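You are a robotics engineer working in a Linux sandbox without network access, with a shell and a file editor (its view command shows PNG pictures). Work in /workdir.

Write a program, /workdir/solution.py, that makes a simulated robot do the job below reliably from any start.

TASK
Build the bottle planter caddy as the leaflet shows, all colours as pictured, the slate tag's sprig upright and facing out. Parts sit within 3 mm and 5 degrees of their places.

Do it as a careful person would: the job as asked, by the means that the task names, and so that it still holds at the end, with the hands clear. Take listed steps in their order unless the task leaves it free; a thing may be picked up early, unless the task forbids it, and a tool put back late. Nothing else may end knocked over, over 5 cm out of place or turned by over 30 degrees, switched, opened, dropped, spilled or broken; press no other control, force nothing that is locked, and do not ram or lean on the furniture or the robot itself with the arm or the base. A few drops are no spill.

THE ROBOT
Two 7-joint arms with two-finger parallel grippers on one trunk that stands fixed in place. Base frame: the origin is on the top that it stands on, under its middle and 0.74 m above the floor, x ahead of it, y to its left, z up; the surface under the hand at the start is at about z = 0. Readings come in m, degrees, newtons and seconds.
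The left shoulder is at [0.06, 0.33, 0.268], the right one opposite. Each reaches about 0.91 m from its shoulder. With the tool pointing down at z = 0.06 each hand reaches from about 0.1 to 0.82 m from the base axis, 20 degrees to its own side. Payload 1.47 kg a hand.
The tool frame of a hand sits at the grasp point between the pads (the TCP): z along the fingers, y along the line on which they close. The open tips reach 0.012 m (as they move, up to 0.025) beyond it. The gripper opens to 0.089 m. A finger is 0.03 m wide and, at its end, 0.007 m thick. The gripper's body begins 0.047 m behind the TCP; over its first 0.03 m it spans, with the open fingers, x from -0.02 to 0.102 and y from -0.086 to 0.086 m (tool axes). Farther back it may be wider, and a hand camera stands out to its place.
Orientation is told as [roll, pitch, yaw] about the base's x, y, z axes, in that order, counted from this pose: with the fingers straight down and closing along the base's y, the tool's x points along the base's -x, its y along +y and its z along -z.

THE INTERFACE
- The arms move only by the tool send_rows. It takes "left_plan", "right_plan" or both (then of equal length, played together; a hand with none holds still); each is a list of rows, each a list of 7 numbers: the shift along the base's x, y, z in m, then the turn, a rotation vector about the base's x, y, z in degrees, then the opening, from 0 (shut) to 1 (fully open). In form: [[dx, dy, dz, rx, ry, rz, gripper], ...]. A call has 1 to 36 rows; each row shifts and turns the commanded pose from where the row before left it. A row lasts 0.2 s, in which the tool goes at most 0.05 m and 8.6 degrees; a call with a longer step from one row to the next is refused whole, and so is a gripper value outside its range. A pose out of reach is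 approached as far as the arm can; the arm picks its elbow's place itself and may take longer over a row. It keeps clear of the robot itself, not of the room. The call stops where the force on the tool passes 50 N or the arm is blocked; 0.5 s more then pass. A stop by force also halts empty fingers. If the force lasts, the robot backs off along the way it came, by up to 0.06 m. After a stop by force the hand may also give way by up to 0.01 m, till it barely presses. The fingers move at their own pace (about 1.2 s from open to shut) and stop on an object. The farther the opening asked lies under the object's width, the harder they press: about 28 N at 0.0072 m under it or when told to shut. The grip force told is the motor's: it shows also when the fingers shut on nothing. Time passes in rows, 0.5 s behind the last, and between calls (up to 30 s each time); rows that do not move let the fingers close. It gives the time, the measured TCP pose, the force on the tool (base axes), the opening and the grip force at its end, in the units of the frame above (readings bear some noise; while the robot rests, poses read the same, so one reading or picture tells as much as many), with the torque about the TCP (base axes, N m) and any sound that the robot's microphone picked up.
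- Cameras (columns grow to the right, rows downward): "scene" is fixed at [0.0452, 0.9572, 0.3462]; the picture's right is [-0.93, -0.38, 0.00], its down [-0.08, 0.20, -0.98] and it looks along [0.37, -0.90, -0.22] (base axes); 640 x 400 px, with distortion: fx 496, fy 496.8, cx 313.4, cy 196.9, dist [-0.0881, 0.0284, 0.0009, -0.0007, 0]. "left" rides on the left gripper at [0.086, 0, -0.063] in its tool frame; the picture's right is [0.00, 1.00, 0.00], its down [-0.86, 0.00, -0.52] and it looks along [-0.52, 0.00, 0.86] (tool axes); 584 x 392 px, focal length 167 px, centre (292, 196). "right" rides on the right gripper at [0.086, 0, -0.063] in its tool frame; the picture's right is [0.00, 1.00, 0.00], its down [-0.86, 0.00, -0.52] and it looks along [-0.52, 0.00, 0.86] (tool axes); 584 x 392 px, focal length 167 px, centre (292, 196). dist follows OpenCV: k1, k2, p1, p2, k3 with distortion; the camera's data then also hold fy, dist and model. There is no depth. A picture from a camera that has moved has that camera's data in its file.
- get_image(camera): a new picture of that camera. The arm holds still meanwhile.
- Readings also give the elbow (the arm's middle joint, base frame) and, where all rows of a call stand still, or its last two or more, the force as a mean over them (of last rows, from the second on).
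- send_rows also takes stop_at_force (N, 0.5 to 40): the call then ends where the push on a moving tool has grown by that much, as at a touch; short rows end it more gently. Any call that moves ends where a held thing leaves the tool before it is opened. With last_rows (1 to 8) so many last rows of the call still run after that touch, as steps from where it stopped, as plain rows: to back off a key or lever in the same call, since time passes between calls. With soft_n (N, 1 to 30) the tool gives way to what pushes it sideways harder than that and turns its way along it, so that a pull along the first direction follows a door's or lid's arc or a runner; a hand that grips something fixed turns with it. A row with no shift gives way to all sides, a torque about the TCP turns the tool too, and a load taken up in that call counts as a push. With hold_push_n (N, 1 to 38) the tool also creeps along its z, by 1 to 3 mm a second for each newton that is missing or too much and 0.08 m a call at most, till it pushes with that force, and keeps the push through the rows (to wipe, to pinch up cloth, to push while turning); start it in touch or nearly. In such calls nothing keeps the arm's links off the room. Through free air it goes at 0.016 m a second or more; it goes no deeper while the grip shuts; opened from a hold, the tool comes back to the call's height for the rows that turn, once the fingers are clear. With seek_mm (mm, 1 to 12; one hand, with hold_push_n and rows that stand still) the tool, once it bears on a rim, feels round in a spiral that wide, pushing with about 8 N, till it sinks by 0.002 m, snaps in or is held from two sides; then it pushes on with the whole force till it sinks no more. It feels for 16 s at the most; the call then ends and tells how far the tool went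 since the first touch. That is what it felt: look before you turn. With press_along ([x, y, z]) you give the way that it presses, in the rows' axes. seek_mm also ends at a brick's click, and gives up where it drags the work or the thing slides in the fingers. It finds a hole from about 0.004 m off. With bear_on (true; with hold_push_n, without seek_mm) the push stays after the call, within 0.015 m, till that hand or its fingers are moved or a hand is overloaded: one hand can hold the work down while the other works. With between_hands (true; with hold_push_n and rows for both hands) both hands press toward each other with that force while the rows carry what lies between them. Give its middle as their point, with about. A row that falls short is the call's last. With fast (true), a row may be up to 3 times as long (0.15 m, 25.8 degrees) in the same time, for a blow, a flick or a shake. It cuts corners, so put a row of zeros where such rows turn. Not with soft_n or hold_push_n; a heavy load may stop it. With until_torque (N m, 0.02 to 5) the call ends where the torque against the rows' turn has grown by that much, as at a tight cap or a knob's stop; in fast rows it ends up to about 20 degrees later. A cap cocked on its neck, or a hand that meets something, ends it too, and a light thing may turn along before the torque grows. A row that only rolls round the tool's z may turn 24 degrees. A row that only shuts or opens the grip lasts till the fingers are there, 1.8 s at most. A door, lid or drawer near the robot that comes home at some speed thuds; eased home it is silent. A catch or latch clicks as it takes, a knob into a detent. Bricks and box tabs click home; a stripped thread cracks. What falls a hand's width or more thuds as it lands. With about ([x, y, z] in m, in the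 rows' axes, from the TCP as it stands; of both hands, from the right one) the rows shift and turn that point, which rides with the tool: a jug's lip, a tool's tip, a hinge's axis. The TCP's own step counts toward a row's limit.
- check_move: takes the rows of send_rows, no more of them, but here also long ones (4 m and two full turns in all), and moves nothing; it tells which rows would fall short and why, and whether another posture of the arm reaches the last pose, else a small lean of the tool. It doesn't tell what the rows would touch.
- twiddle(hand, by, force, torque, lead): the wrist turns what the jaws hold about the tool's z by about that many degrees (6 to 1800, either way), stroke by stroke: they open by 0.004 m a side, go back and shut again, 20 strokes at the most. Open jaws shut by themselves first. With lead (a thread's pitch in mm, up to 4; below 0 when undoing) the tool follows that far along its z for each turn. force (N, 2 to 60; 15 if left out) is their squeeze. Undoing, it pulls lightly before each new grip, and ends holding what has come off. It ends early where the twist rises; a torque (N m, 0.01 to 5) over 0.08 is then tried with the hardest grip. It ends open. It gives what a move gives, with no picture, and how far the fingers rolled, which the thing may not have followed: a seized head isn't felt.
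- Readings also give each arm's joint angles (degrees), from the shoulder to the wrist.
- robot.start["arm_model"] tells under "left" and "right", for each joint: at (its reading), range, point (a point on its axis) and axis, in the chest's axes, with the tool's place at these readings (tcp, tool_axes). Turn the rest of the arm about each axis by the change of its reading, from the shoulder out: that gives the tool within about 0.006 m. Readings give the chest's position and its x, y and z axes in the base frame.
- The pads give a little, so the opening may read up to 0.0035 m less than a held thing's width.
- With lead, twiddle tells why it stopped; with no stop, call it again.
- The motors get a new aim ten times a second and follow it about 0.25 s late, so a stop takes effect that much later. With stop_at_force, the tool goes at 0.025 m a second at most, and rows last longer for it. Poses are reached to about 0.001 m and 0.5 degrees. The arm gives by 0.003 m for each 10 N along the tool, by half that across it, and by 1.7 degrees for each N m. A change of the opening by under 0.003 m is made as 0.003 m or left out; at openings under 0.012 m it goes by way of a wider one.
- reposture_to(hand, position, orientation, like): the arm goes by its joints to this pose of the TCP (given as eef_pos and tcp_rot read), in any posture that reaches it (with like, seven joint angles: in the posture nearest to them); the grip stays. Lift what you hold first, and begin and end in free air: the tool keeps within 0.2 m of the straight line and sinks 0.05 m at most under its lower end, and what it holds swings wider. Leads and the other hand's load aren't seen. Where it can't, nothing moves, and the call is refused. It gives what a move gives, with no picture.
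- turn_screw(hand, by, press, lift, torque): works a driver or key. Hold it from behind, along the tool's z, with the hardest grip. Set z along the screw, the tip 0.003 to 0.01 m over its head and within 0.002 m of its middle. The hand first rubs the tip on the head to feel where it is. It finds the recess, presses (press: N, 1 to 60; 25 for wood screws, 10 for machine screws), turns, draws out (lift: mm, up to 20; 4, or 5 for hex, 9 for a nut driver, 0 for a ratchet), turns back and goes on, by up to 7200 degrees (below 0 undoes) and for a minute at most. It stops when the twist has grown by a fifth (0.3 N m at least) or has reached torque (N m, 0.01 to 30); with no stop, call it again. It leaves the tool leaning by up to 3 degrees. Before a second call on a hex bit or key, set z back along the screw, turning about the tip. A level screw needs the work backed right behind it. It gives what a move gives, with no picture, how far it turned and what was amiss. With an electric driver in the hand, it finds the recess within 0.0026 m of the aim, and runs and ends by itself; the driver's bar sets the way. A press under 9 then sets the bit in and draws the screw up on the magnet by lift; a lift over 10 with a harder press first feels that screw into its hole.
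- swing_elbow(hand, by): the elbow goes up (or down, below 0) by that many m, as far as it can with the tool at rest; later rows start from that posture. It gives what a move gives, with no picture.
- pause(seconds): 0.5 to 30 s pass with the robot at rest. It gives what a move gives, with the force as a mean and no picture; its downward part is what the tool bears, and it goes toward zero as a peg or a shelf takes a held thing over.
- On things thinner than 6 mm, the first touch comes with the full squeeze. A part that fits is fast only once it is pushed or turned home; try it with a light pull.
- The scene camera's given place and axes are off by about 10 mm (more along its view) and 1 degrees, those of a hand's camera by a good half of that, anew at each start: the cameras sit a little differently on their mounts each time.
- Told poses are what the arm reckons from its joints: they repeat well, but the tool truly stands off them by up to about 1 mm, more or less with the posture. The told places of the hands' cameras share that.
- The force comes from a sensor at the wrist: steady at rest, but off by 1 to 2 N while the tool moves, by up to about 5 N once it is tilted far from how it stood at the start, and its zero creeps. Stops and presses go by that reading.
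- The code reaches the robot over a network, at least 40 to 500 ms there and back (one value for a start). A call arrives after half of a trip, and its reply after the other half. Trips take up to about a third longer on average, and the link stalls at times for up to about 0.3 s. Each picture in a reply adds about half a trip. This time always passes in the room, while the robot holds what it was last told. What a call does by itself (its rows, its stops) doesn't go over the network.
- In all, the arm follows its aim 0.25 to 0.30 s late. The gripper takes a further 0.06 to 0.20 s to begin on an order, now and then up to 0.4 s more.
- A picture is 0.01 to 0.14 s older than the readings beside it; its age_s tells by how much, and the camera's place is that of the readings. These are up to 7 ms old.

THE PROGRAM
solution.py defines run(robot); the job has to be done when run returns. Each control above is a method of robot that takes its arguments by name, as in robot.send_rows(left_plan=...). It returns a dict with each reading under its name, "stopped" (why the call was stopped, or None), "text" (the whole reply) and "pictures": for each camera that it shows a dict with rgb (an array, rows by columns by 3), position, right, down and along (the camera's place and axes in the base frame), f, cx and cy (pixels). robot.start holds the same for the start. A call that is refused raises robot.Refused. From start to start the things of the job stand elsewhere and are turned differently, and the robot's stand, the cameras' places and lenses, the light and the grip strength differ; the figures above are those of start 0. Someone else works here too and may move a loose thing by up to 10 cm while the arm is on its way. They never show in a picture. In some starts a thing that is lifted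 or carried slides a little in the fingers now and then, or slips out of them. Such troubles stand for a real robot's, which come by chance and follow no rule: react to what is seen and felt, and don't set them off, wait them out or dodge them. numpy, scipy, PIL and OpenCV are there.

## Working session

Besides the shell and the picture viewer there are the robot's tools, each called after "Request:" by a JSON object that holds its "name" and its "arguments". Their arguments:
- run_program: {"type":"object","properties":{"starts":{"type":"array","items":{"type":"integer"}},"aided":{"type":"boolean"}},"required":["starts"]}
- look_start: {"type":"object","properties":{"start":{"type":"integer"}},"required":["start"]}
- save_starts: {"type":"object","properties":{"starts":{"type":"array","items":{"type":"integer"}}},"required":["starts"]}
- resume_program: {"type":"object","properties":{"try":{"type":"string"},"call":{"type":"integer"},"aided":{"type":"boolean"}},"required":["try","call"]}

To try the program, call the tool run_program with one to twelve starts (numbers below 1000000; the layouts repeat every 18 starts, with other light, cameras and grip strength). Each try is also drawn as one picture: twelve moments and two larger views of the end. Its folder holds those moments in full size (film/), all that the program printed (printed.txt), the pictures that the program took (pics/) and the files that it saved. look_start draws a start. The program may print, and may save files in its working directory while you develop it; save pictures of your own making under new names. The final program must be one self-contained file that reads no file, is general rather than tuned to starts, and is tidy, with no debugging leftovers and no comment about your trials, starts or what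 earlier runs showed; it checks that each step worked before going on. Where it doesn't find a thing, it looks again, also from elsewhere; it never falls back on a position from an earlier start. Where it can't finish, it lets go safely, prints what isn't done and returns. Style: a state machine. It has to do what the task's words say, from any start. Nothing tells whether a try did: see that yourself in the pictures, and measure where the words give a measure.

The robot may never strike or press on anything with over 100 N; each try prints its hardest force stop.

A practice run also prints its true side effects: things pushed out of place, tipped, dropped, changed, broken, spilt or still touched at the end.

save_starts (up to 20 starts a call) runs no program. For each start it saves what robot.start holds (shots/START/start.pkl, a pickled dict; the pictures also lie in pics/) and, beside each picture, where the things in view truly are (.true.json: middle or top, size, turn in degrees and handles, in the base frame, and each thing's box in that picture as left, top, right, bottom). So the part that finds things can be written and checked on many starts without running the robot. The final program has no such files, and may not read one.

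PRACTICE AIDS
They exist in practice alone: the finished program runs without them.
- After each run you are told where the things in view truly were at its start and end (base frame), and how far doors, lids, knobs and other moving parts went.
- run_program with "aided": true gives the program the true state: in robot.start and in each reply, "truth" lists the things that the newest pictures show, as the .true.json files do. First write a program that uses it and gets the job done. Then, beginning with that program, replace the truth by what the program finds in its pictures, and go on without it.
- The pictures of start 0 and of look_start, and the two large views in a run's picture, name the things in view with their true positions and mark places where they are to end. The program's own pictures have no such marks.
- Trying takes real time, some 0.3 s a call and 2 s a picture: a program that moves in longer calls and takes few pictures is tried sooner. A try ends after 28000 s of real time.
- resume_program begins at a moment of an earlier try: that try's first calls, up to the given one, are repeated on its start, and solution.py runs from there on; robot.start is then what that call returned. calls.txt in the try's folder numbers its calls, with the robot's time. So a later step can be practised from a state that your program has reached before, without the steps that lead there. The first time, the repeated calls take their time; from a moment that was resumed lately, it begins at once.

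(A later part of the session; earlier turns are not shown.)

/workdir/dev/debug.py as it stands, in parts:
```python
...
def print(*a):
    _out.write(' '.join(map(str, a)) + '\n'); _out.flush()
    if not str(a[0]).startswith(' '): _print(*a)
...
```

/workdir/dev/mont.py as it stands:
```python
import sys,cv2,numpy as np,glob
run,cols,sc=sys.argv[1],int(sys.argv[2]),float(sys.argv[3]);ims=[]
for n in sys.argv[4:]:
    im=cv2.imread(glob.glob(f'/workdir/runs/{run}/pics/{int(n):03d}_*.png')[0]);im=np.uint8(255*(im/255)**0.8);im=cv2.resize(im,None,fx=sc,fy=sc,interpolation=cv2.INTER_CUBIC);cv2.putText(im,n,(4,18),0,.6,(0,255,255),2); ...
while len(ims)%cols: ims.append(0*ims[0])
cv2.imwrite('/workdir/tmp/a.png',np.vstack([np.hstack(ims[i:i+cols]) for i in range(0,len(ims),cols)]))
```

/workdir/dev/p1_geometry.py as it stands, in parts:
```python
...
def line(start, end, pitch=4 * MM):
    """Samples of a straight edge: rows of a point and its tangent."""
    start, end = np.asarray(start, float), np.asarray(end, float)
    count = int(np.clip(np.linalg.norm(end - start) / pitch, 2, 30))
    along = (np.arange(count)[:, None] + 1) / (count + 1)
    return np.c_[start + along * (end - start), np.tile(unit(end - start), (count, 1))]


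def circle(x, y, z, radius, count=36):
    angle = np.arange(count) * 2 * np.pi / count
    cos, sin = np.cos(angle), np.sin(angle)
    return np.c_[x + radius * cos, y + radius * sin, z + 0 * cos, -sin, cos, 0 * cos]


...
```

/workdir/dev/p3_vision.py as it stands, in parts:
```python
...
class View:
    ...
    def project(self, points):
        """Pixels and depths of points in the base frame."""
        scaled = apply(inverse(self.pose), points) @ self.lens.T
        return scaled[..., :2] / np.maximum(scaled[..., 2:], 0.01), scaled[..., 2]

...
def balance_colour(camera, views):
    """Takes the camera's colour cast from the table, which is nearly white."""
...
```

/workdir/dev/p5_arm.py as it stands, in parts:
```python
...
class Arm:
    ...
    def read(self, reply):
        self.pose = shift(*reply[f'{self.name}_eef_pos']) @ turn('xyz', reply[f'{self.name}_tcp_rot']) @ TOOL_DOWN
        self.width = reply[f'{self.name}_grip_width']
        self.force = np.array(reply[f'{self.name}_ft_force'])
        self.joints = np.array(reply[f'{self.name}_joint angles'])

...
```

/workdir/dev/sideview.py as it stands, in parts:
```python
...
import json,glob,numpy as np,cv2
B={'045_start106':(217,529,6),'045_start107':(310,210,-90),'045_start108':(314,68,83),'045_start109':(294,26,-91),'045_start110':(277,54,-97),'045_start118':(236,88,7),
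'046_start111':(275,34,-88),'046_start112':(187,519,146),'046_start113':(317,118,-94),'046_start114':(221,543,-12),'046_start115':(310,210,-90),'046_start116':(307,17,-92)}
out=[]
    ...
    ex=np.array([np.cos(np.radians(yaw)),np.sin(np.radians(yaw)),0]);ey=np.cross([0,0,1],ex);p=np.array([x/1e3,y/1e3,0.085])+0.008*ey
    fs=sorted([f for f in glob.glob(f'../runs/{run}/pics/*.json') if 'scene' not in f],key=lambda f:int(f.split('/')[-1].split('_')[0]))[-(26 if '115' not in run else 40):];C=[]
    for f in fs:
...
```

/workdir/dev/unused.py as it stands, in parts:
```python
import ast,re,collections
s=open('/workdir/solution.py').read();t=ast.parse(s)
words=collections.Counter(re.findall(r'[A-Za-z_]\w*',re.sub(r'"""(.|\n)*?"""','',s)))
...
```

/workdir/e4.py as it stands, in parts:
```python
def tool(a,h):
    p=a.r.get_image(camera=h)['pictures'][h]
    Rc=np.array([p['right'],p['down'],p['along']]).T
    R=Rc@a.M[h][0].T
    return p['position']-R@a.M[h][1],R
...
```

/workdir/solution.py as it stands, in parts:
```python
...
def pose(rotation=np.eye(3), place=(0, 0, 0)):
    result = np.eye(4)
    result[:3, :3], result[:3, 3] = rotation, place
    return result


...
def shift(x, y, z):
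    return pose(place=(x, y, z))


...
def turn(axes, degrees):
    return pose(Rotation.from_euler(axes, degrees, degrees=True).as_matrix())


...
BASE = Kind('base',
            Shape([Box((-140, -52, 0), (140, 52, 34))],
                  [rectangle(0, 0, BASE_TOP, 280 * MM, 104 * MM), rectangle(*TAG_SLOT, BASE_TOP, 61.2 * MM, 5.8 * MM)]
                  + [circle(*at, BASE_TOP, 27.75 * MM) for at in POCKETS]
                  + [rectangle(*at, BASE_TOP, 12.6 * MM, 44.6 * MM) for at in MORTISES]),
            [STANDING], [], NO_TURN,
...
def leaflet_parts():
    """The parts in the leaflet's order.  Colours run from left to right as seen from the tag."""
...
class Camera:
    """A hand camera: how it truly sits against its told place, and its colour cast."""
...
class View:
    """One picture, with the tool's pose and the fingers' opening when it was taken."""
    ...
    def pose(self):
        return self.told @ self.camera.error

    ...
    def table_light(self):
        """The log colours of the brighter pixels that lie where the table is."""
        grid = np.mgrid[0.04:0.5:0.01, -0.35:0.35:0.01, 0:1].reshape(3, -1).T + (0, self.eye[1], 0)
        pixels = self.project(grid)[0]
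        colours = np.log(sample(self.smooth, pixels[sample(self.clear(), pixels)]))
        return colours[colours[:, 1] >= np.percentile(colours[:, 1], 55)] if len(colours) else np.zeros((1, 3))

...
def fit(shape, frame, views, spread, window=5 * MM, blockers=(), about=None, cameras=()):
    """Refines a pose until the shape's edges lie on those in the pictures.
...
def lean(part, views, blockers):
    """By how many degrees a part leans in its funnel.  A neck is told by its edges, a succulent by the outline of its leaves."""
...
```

View /workdir/tmp/b119.png

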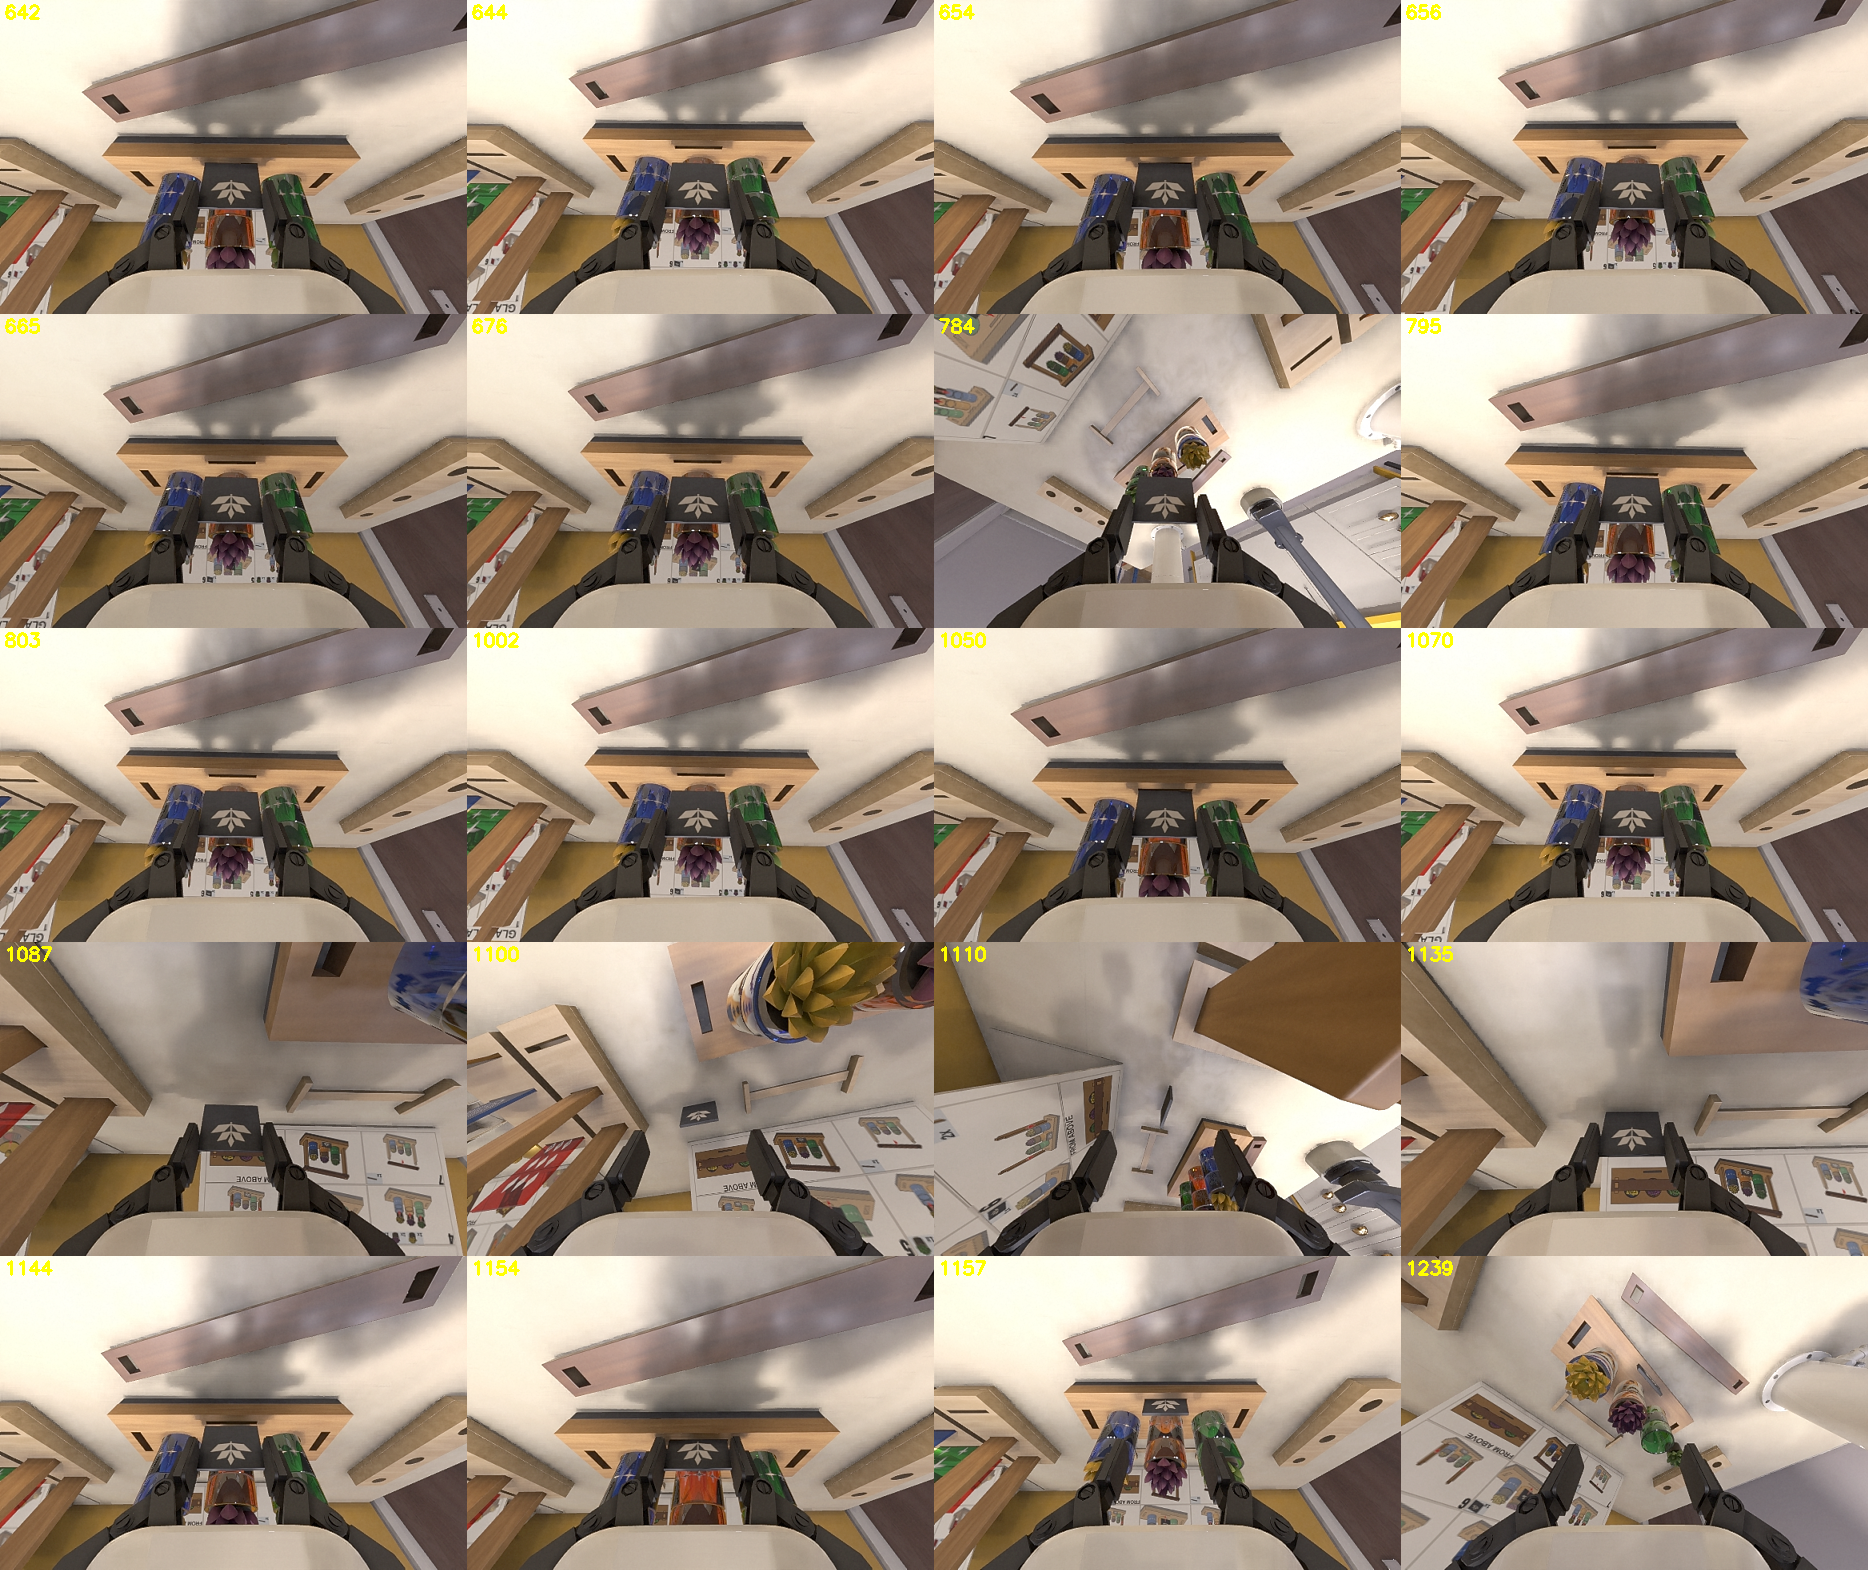

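View /workdir/tmp/b117.png

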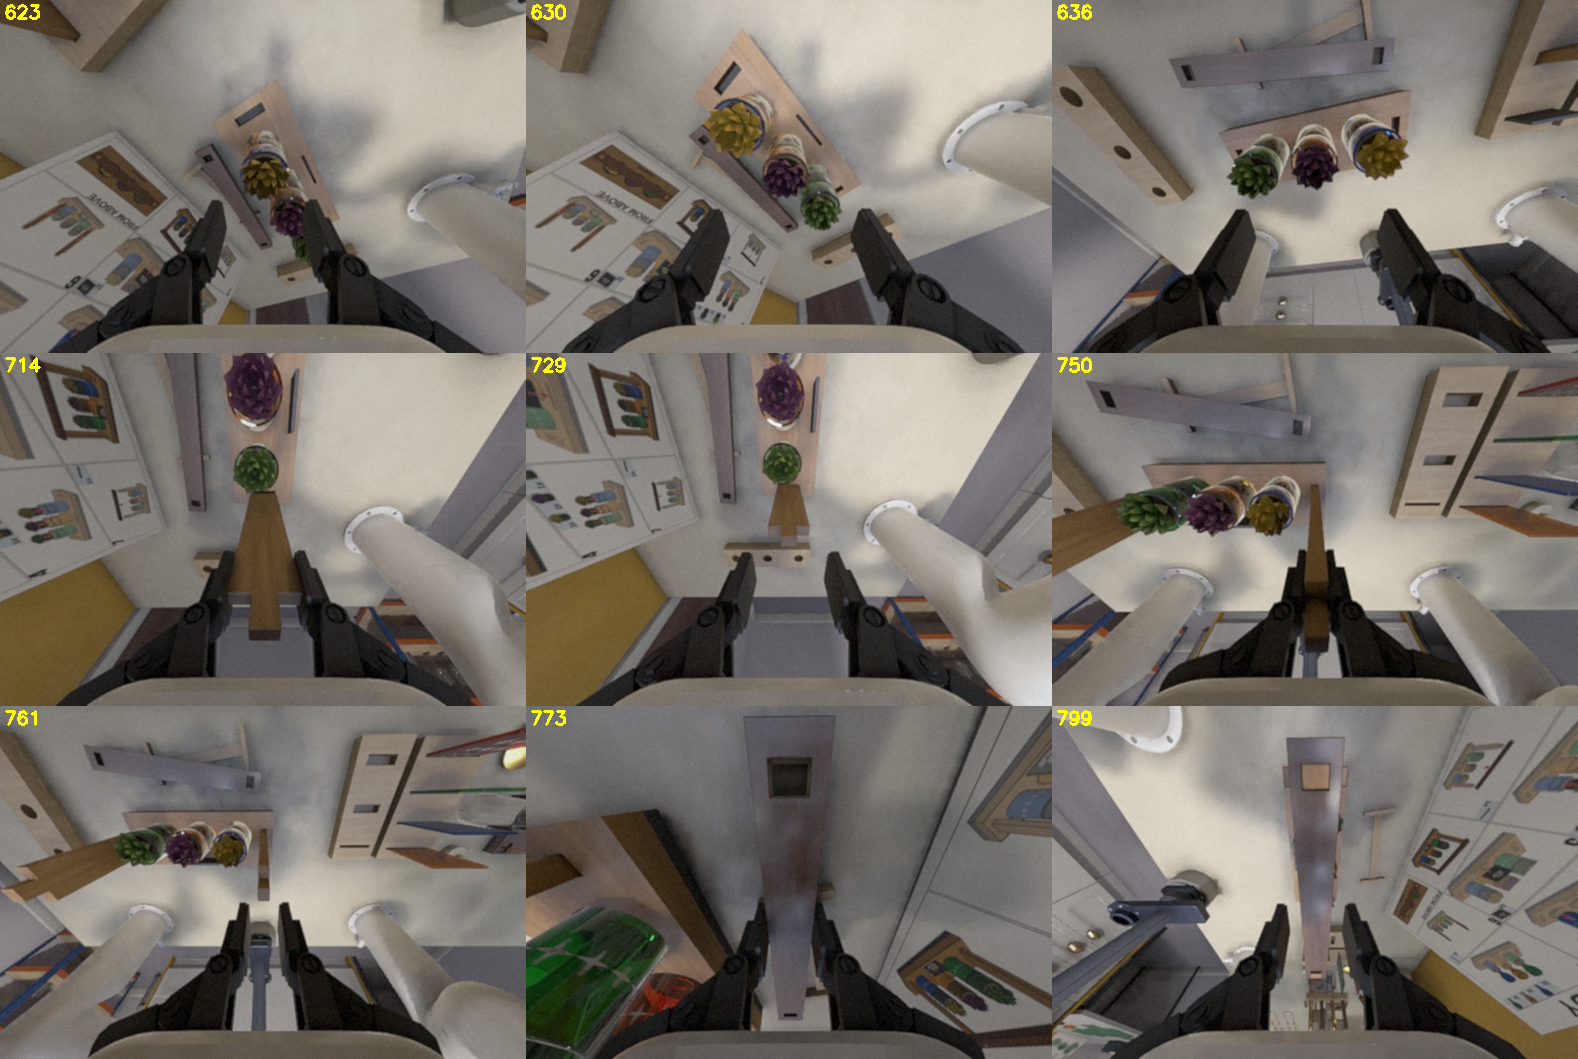

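```bash
cd /workdir/dev; sed -n '/^def leaflet_parts/,/^def \|^class /p' ../solution.py | head -30; sed -n '/^class ColourCloud/,/^def \|^class [D-Z]/p' ../solution.py | head -70; grep -n "\.cast" ../solution.py; grep -n "^CAMERA\|^LENS\|0.086" ../solution.py; sed -n '/    def sees/,/^def /p' ../solution.py | head -40; cat final.py | head -30
```

```text
def leaflet_parts():
    """The parts in the leaflet's order.  Colours run from left to right as seen from the tag."""
    glasses, plants = ('green', 'amber', 'blue'), ('green', 'purple', 'yellow')
    neck_level = BASE_FLOOR + NECK_ABOVE_CUP
    rows = ((CUP, glasses, 'glass', BASE_FLOOR), (NECK, glasses, 'glass', neck_level),
            (PLANT, plants, 'plant', neck_level + PLANT_ABOVE_NECK))
    parts = [Part('base', BASE, 'light wood')]
    for kind, hues, stuff, level in rows:
        parts += [Part(f'{hue} {kind.name}', kind, f'{hue} {stuff}', shift(*at, level)) for hue, at in zip(hues, POCKETS)]
    parts.append(Part('slate tag', TAG, 'slate', shift(*TAG_SLOT, BASE_FLOOR)))
    parts += [Part(f'{side} end board', BOARD, 'wood', shift(*at, BASE_FLOOR)) for side, at in zip(('left', 'right'), MORTISES)]
    parts.append(Part('handle', HANDLE, 'walnut', shift(0, 0, BASE_FLOOR + BOARD_SHOULDER)))
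    return parts


# ------------------------------------------------------------------------------- pictures

MOUNT_ERROR = np.r_[[6 * MM] * 3, np.radians([0.6] * 3)]
LINEAR_LIGHT = np.float32((np.arange(256) / 255) ** 2.2)


class Camera:
class ColourCloud:
    """For each place in an area, the share of the views that show a given colour there.

    Pixels that show a blocker are left out altogether, those that show a screen only for the places behind it.
    """

    def __init__(self, views, colour, area, blockers=(), screens=()):
        self.area, self.screens, self.layers, self.sources = area, screens, {}, []
        for view in views:
            away = np.hypot(area.x - view.eye[0], area.y - view.eye[1]) / view.eye[2]
            if away.min() < 1:
                clear = np.float32(view.clear(blockers))
                self.sources.append((view, np.dstack([view.likeness(colour) * clear, clear]),
                                     np.float32(np.exp(-(away / 0.7) ** 2))[..., None]))

    def layer(self, height):
        key = round(height / (2 * MM))
        if key not in self.layers:
            total = np.zeros((*self.area.counts, 2), np.float32)
            for view, image, weight in self.sources:
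                hidden = [view.silhouette(part.shape.solids, part.pose, above=height) for part in self.screens if part.top() > height]
                total += self.area.picture(view, image * ~np.any(hidden, axis=0)[..., None], key * 2 * MM) * weight
            self.layers[key] = (total[..., 0] / (total[..., 1] + 0.05)) ** 2
        return self.layers[key]


def stencil(kind, frame, height):
393:        self.cast = np.zeros(3, np.float32)
463:        light = self.smooth * np.exp(-self.camera.cast - max(float(np.median(self.table_light()[:, 1])), -1.6))
501:        camera.cast = np.median(casts, axis=0).astype(np.float32)
"""final.py RUNPREFIX: last true error (mm, against the true base) and tilt of each seated part, from the aided logs"""
from showlog import *
import os
np.set_printoptions(precision=1,suppress=True,linewidth=200)
def tname(p):
    w=p.name.split();return {'base':'caddy base','cup':w[0]+' bottle cup','neck':w[0]+' bottle neck','succulent':p.name,'tag':'engraved slate tag','board':'end board','handle':'handle bar'}[w[-1]]
def true_of(d,p,near):
    c=[x for x in d['truth'] or [] if x['name']==tname(p)]
    return min(c,key=lambda x:np.linalg.norm(x['centre']-near)) if c else None
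if __name__=='__main__':
  for f in sorted(glob.glob(f'/workdir/runs/{sys.argv[1]}*/log.pkl')):
    L=pickle.load(open(f,'rb'));out=[]
    for k in range(1,14):
        for d in L['views'][::-1]:
            P=mkparts(d);p=P[k]
            if P[0].pose is None or not p.seated and not(d['state']=='verify' and d['part']==k): continue
            b=true_of(d,P[0],P[0].middle())
            if not b: continue
            B=P[0].pose.copy();B[:2,3]=b['centre'][:2]
            m=apply(B@p.seat,p.shape.middle[None])[0];x=true_of(d,p,m)
            if x and np.linalg.norm(x['centre']-m)<.1:
                out.append('%s%.1f/%d'%(p.kind.name[0],1e3*np.linalg.norm((x['centre']-m)[:2]),x['tilt']));break
    print(f.split('/')[-2],' '.join(out))
```

```bash
cd /workdir/dev; sed -n 440,503p ../solution.py; cat > tilt.py <<'E'
"""lean of each succulent from the program's own pictures, from its last look round the planted base on"""
import sys,json,glob,importlib.util,numpy as np,cv2
sp=importlib.util.spec_from_file_location('S','/workdir/solution.py');S=importlib.util.module_from_spec(sp);sp.loader.exec_module(S)
B={'045_start106':(217,529,6),'045_start107':(310,210,-90),'045_start108':(314,68,83),'045_start109':(294,26,-91),'045_start110':(277,54,-97),'045_start118':(236,88,7),
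'046_start111':(275,34,-88),'046_start112':(187,519,146),'046_start113':(317,118,-94),'046_start114':(221,543,-12),'046_start115':(310,210,-90),'046_start116':(307,17,-92),
'047_start117':(310,110,-90),'047_start119':(310,110,-90),'047_start120':(273,46,-98),'047_start121':(297,207,-93),'047_start122':(291,54,-77),'047_start123':(305,107,-84)}
NOM=S.pose(np.array([[0,1,0],[-0.856,0,-0.517],[-0.517,0,0.856]]).T,(0.086,0,-0.063))
def load(f,cam):
    j=json.load(open(f));j['rgb']=cv2.imread(f.replace('.json','.png'))[...,::-1].copy();v=S.View(cam,j,None,0.0888);v.tool=v.told@np.linalg.inv(NOM);return v
def rounds(run,c):
    fs=sorted([f for f in glob.glob(f'../runs/{run}/pics/*.json') if 'scene' not in f],key=lambda f:int(f.split('/')[-1].split('_')[0]));G=[[]]
    for f in fs:
        j=json.load(open(f));p=np.array(j['position'])
        if G[-1] and abs(p[2]-G[-1][-1][1][2])>0.012: G.append([])
        G[-1].append((f,p))
    return [[f for f,p in g] for g in G if len(g)>=4 and np.linalg.norm(np.mean([p[:2] for f,p in g],axis=0)-c)<0.07]
if __name__=='__main__':
  for run,(x,y,yaw) in B.items():
    if sys.argv[1:] and run[-3:] not in sys.argv[1:]: continue
    for g in rounds(run,np.array([x,y])/1e3)[-1:]:
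        cam=S.Camera();V=[load(f,cam) for f in g];P=S.leaflet_parts();base=S.shift(x/1e3,y/1e3,0)@S.turn('z',yaw)
        for p in P[1:10]: p.pose=base@p.seat
        base=S.fit(S.BASE.shape,base,V,(10,10,0.2,0.05,0.05,5),blockers=P[1:10],cameras=[cam])[0]
        for p in P[1:10]: p.pose=base@p.seat
        cam.cast=np.median([v.table_light().mean(axis=0)-v.table_light()[:,1].mean() for v in V],axis=0).astype(np.float32)
        print(run,[f.split('/')[-1].split('_')[0] for f in g],np.round(base[:2,3]*1e3),[round(S.lean(p,V,[q for q in P[7:10] if q is not p]),1) for p in P[7:10]],flush=True)
E
timeout 300 python3 tilt.py
```

```text
    def clear(self, blockers=()):
        """The pixels that neither the gripper, its load nor one of the given parts covers."""
        covered = self.silhouette(fingers(self.width) + HAND_BODY[:1], self.tool, 3)
        for part in (*self.load, *blockers):
            covered |= self.silhouette(part.shape.solids, part.pose, 2)
        return ~covered

    def table_light(self):
        """The log colours of the brighter pixels that lie where the table is."""
        grid = np.mgrid[0.04:0.5:0.01, -0.35:0.35:0.01, 0:1].reshape(3, -1).T + (0, self.eye[1], 0)
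        pixels = self.project(grid)[0]
        colours = np.log(sample(self.smooth, pixels[sample(self.clear(), pixels)]))
        return colours[colours[:, 1] >= np.percentile(colours[:, 1], 55)] if len(colours) else np.zeros((1, 3))

    def likeness(self, colour):
        """How well each pixel matches one of COLOURS, from 0 to 1."""
        if colour not in self.matched:
            self.matched = dict([*self.matched.items()][-1:] + [(colour, self.match(colour))])
        return self.matched[colour]

    def match(self, colour):
        path, half_width, (darkest, brightest) = COLOURS[colour]
        light = self.smooth * np.exp(-self.camera.cast - max(float(np.median(self.table_light()[:, 1])), -1.6))
        peak = np.maximum(np.maximum(light[..., 0], light[..., 1]), light[..., 2])
        red, green, blue = cv2.split(np.log(light + 0.15 * peak[..., None]))
        stray = np.inf
        for (u0, v0), (u1, v1) in zip(path, path[1:]):
            u, v, du, dv = red - green - u0, blue - green - v0, u1 - u0, v1 - v0
            along = np.clip((u * du + v * dv) / (du * du + dv * dv), 0, 1)
            stray = np.minimum(stray, ((u - along * du) ** 2 + (v - along * dv) ** 2) / half_width ** 2)
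        stray += ((np.log(peak) - np.clip(np.log(peak), darkest, brightest)) / 0.3) ** 2
        return 1 / (1 + stray * stray * stray)


def sample(image, pixels):
    """The image's values at the nearest pixels; zero outside it."""
    columns, rows = np.rint(pixels).astype(int).T
    inside = (columns >= 0) & (columns < image.shape[1]) & (rows >= 0) & (rows < image.shape[0])
    values = np.zeros((len(pixels), *image.shape[2:]), image.dtype)
    values[inside] = image[rows[inside], columns[inside]]
    return values


def warp(image, homography, size):
    """Resamples a picture on a plane.  What lies behind the camera comes out as zero."""
    result = cv2.warpPerspective(image, homography, size, flags=cv2.WARP_INVERSE_MAP | cv2.INTER_LINEAR)
    a, b, c = homography[2]
    result[a * np.arange(size[0]) + c < -b * np.arange(size[1])[:, None]] = 0
    return result


def balance_colour(camera, views):
    """Takes the camera's colour cast from the table, which is nearly white."""
    casts = []
    for view in views:
        colours = view.table_light()
        colours = colours[colours.max(1) < -0.05]
        if len(colours) > 50:
            casts.append(np.median(colours - colours[:, 1:2], axis=0))
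    if casts:
        camera.cast = np.median(casts, axis=0).astype(np.float32)


045_start106 ['1087', '1090', '1093', '1097', '1101', '1105'] [217. 528.] [np.float64(18.5), np.float64(5.4), np.float64(17.5)]
045_start107 ['616', '621', '625', '628', '632', '636', '640'] [309. 210.] [np.float64(1.8), np.float64(5.0), np.float64(0.6)]
045_start108 ['760', '763', '766', '771', '775', '779'] [315.  68.] [np.float64(4.1), np.float64(3.0), np.float64(1.0)]
045_start109 ['547', '551', '554', '558', '561', '565', '568'] [293.  24.] [np.float64(7.7), np.float64(6.6), np.float64(5.0)]
045_start110 ['617', '620', '623', '627', '630', '634'] [276.  54.] [np.float64(1.3), np.float64(2.0), np.float64(1.4)]
045_start118 ['568', '585', '588', '591', '595', '599', '602'] [236.  88.] [np.float64(2.9), np.float64(0.9), np.float64(3.3)]
046_start111 ['690', '693', '696', '699', '702', '705'] [274.  34.] [np.float64(1.4), np.float64(1.2), np.float64(2.1)]
046_start112 ['615', '619', '622', '626', '630', '634', '638'] [187. 519.] [np.float64(1.7), np.float64(1.5), np.float64(3.5)]
046_start113 ['581', '586', '589', '593', '596', '600', '603'] [317. 118.] [np.float64(2.3), np.float64(3.4), np.float64(2.5)]
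046_start114 ['535', '539', '543', '546', '550', '555', '559'] [222. 543.] [np.float64(5.3), np.float64(1.1), np.float64(6.9)]
046_start115 ['927', '930', '934', '937', '941', '945'] [310. 210.] [np.float64(3.5), np.float64(2.1), np.float64(1.9)]
046_start116 ['559', '563', '566', '569', '572', '575', '579'] [307.  17.] [np.float64(11.5), np.float64(5.8), np.float64(8.6)]
047_start117 ['623', '627', '630', '633', '636', '640', '643'] [310. 110.] [np.float64(2.4), np.float64(3.3), np.float64(1.9)]
047_start119 ['1366', '1370', '1373', '1376', '1380', '1385', '1389'] [310. 109.] [np.float64(10.9), np.float64(0.9), np.float64(16.9)]
047_start120 ['591', '595', '598', '601', '604', '607', '610'] [272.  46.] [np.float64(1.3), np.float64(3.8), np.float64(3.8)]
047_start121 ['614', '619', '622', '625', '629', '633', '637'] [295. 207.] [np.float64(23.7), np.float64(6.1), np.float64(19.9)]
047_start122 ['590', '594', '597', '600', '603', '606', '609'] [290.  54.] [np.float64(0.4), np.float64(1.2), np.float64(1.1)]
047_start123 ['561', '565', '568', '571', '574', '578', '582'] [305. 107.] [np.float64(0.7), np.float64(2.0), np.float64(1.5)]
```

```bash
cd /workdir/dev; cat > tilt2.py <<'E'
from tilt import *
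from multiprocessing import Pool
def one(run):
    x,y,yaw=B[run];G=rounds(run,np.array([x,y])/1e3);g=G[-1];side=g[0].split('_')[-1]
    cam=S.Camera();P=S.leaflet_parts();true=S.shift(x/1e3,y/1e3,0)@S.turn('z',yaw)
    for p in P[1:10]: p.pose=true@p.seat
    # close views of the still empty base, taken by the same camera
    fs=sorted(glob.glob(f'../runs/{run}/pics/*_{side}'),key=lambda f:int(f.split('/')[-1].split('_')[0]));E=[]
    for f in fs[:70]:
        j=json.load(open(f));p=np.array(j['position'])
        if 0.17<p[2]<0.25 and 0.05<np.linalg.norm(p[:2]-true[:2,3])<0.13 and j['along'][2]<-0.8:
            v=load(f,cam);fr,sup=S.fit(S.BASE.shape,true,[v],(6,6,6,1,1,1))
            if np.linalg.norm(v.tool[:2,3]-true[:2,3])<0.06 and sup>0.5: E.append(v)
    E=E[:6];V=[load(f,cam) for f in g if np.linalg.norm(load(f,cam).tool[:2,3]-true[:2,3])<0.06][-6:];base=true
    for v in V: v.load=P[1:10]
    if E: base=S.fit(S.BASE.shape,base,E,(3,3,0.2,0.05,0.05,1),cameras=[cam])[0]
    for _ in range(2): base,sup=S.fit(S.BASE.shape,base,E+V,(3,3,0.2,0.05,0.05,1),cameras=[cam])
    for v in V: v.load=()
    S.balance_colour(cam,V);base,s2=S.fit(S.BASE.shape,base,V,(3,3,0.3,0.05,0.05,1),4*S.MM,P[1:10])
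    for p in P[1:10]: p.pose=base@p.seat
    return f"{run} close {len(E)} ring {len(V)} support {sup:.2f} base off {np.round((base-true)[:3,3]*1e3,1)} cam {np.round(cam.error[:3,3]*1e3,1)} lean {[round(float(S.lean(p,V,[q for q in P[7:10] if q is not p])),1) for p in P[7:10]]}"
if __name__=='__main__':
    for r in Pool(4).imap(one,[r for r in B if not sys.argv[1:] or r[-3:] in sys.argv[1:]]): print(r,flush=True)
E
OMP_NUM_THREADS=1 timeout 400 python3 tilt2.py
```

```text
045_start106 close 2 ring 6 support 0.86 base off [ 0.1 -0.1  0.1] cam [ 0.6 -1.7 14.9] lean [0.4, 2.5, 0.9]
045_start107 close 6 ring 6 support 0.83 base off [-0.6 -0.2 -0.2] cam [-0.1 -3.5  3.9] lean [1.7, 3.9, 1.0]
045_start108 close 2 ring 6 support 0.79 base off [0.9 0.4 0. ] cam [-5.9 -2.3  3.5] lean [4.5, 2.6, 1.3]
045_start109 close 0 ring 6 support 0.39 base off [-0.5  0.1 -0. ] cam [-5.7  2.6 -8.7] lean [2.9, 2.4, 2.5]
045_start110 close 6 ring 6 support 0.81 base off [-0.6 -0.1  0.1] cam [ 1.6 -2.7 -4.4] lean [1.3, 2.1, 1.5]
045_start118 close 4 ring 6 support 0.70 base off [ 0.4 -1.7 -0. ] cam [-0.1  1.8  0. ] lean [2.2, 2.1, 3.5]
046_start111 close 4 ring 6 support 0.89 base off [-0.9  0.2 -0.1] cam [ 2.  -1.9  6.8] lean [1.4, 1.1, 1.8]
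046_start112 close 4 ring 6 support 0.86 base off [ 0.1 -0.4 -0.2] cam [-3.5 -1.2 -4.7] lean [1.6, 2.4, 2.6]
046_start113 close 4 ring 6 support 0.85 base off [-0.1  0.4  0. ] cam [ 3.3 -3.1 -6.6] lean [1.3, 2.4, 2.7]
046_start114 close 4 ring 6 support 0.85 base off [0.7 0.1 0. ] cam [-1.8  3.6  6.7] lean [2.1, 1.1, 2.7]
046_start115 close 6 ring 6 support 0.76 base off [ 0.2 -0.2  0.1] cam [-1.3 -1.2 -4.9] lean [3.5, 2.3, 1.9]
046_start116 close 0 ring 6 support 0.34 base off [-1.9 -0.  -0. ] cam [5.1 2.7 1. ] lean [10.7, 9.4, 12.1]
047_start117 close 5 ring 6 support 0.80 base off [0.2 0.1 0.2] cam [-1.1  2.4  3. ] lean [1.8, 3.2, 2.0]
047_start119 close 3 ring 6 support 0.83 base off [-0.1 -0.6 -0.1] cam [  1.8  -2.6 -10.5] lean [3.3, 3.6, 5.0]
047_start120 close 0 ring 6 support 0.88 base off [-0.7 -0.4 -0. ] cam [-4.1  1.4 -4.8] lean [1.6, 3.1, 3.6]
047_start121 close 3 ring 6 support 0.44 base off [ 0.4 -0.  -0.2] cam [-6.   8.1  8.8] lean [7.1, 1.8, 7.5]
047_start122 close 0 ring 6 support 0.83 base off [-1.  -0.3  0. ] cam [-1.7 -0.9  3.6] lean [0.6, 1.5, 1.3]
047_start123 close 5 ring 6 support 0.82 base off [ 0.  -0.3 -0. ] cam [2.2 1.1 4.7] lean [0.5, 2.3, 1.8]
```

```bash
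cd /workdir/dev; python3 - <<'E'
s=open('tilt2.py').read()
s=s.replace("""    if E: base=S.fit(S.BASE.shape,base,E,(3,3,0.2,0.05,0.05,1),cameras=[cam])[0]
    for _ in range(2): base,sup=S.fit(S.BASE.shape,base,E+V,(3,3,0.2,0.05,0.05,1),cameras=[cam])
""","""    R=[];rng=np.random.default_rng(0)
    for k in range(14):
        cam.error=S.shift(*rng.normal(size=3)*(0.004,0.004,0.009));base=true
        for _ in range(2): base,sup=S.fit(S.BASE.shape,base,E+V,(3,3,0.2,0.05,0.05,1),cameras=[cam])
        R.append((np.nan_to_num(sup),base,cam.error.copy()))
        if sup>0.75: break
    sup,base,cam.error=max(R,key=lambda r:r[0])
""")
s=s.replace("""    return f"{run}""","""    if '119' in run:
        rows=[]
        for p in P[7:10]:
            row=[]
            for v in V:
                c=p.pose[:3,3];pts=np.array([c+(0,0,h) for h in(0.02,0.062)]);u=v.project(pts)[0];m=u.mean(0);k=6;H=np.array([[1/k,0,m[0]-150/k],[0,1/k,m[1]-150/k]])
                w=cv2.warpAffine(v.rgb[...,::-1],H,(300,300),flags=cv2.WARP_INVERSE_MAP|cv2.INTER_CUBIC);a,b=np.int32((u-m)*k+150);cv2.line(w,tuple(a),tuple(b),(0,0,255),1);cv2.circle(w,tuple(b),3,(0,0,255),-1);row.append(w)
            rows.append(np.hstack(row))
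        cv2.imwrite('../tmp/a.png',np.vstack(rows))
    return f"{run}""")
open('tilt3.py','w').write(s)
E
OMP_NUM_THREADS=1 timeout 400 python3 tilt3.py 109 116 121 119 108
```

```text
045_start108 close 2 ring 6 support 0.79 base off [0.9 0.4 0. ] cam [-5.9 -2.3  3.5] lean [4.5, 2.7, 1.3]
045_start109 close 0 ring 6 support 0.86 base off [-0.4  0.2 -0. ] cam [-5.8 -1.1 -4.2] lean [2.2, 1.6, 1.4]
046_start116 close 0 ring 6 support 0.79 base off [ 0.5 -0.1  0. ] cam [ 6.  -3.3 11.9] lean [1.9, 1.0, 1.8]
047_start119 close 3 ring 6 support 0.83 base off [-0.1 -0.6 -0.1] cam [  2.   -2.6 -10.5] lean [3.3, 3.5, 5.0]
047_start121 close 3 ring 6 support 0.90 base off [ 0.2 -0.   0. ] cam [-4.   3.2 15.6] lean [0.5, 0.5, 1.1]
```

View /workdir/tmp/a.png

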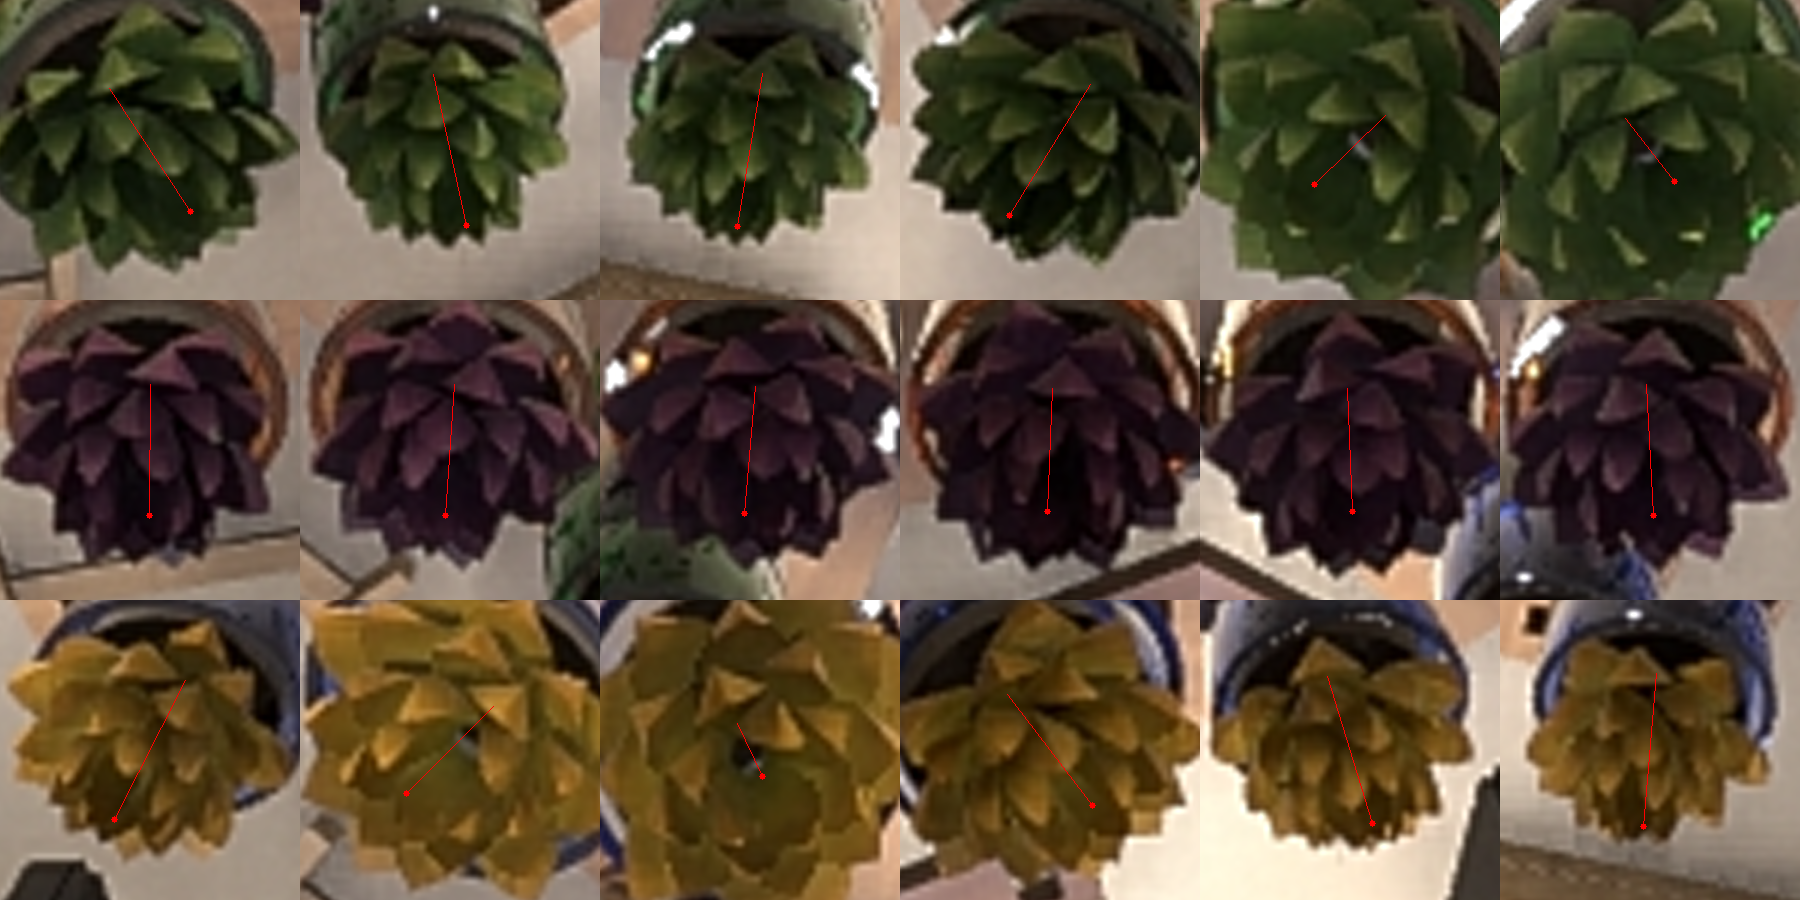

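```bash
cd /workdir/dev; cat > tilt4.py <<'E'
from tilt import *
run='047_start119';x,y,yaw=B[run];true=S.shift(x/1e3,y/1e3,0)@S.turn('z',yaw);P=S.leaflet_parts()
for g in rounds(run,np.array([x,y])/1e3):
    if 'left' not in g[0] or int(g[0].split('/')[-1].split('_')[0])<480: continue
    cam=S.Camera();cam.error=S.shift(0.002,-0.0026,-0.0105);V=[v for v in(load(f,cam) for f in g) if np.linalg.norm(v.tool[:2,3]-true[:2,3])<0.06][-6:]
    if len(V)<5: continue
    for p in P[1:10]: p.pose=true@p.seat
    base=true
    for _ in range(2): base,sup=S.fit(S.BASE.shape,base,V,(3,3,0.2,0.05,0.05,1),blockers=P[1:10],cameras=[cam])
    S.balance_colour(cam,V)
    for p in P[1:10]: p.pose=base@p.seat
    print([f.split('/')[-1].split('_')[0] for f in g],round(sup,2),[round(float(S.lean(p,V,[q for q in P[7:10] if q is not p])),1) for p in P[7:10]])
E
python3 tilt4.py; python3 mont.py 047_start119 4 0.8 1171 1186 1190 1197 1200 1207 1213 1217; cd ..; for r in runs/04[567]_*; do cmp solution.py $r/solution.py || echo DIFF $r; done; python3 -m py_compile solution.py && echo compiles; rm -rf __pycache__
```

```text
['1161', '1164', '1167', '1171', '1174', '1179'] 0.78 [6.9, 5.4, 4.7]
['1236', '1239', '1243', '1246', '1250', '1254'] 0.78 [3.4, 4.8, 4.3]
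['1366', '1370', '1373', '1376', '1380', '1385', '1389'] 0.77 [3.1, 3.0, 5.7]
compiles
```

View /workdir/tmp/a.png

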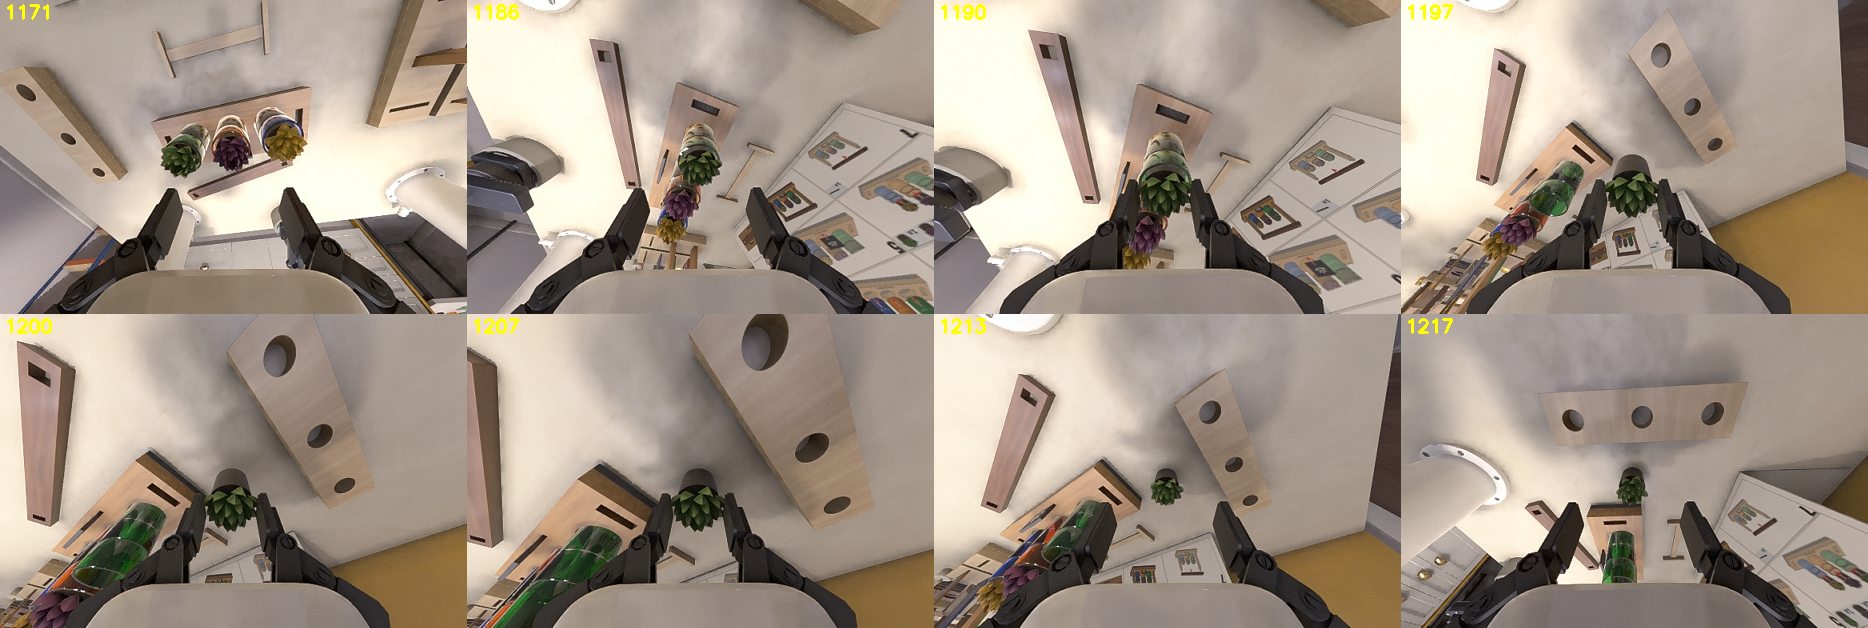

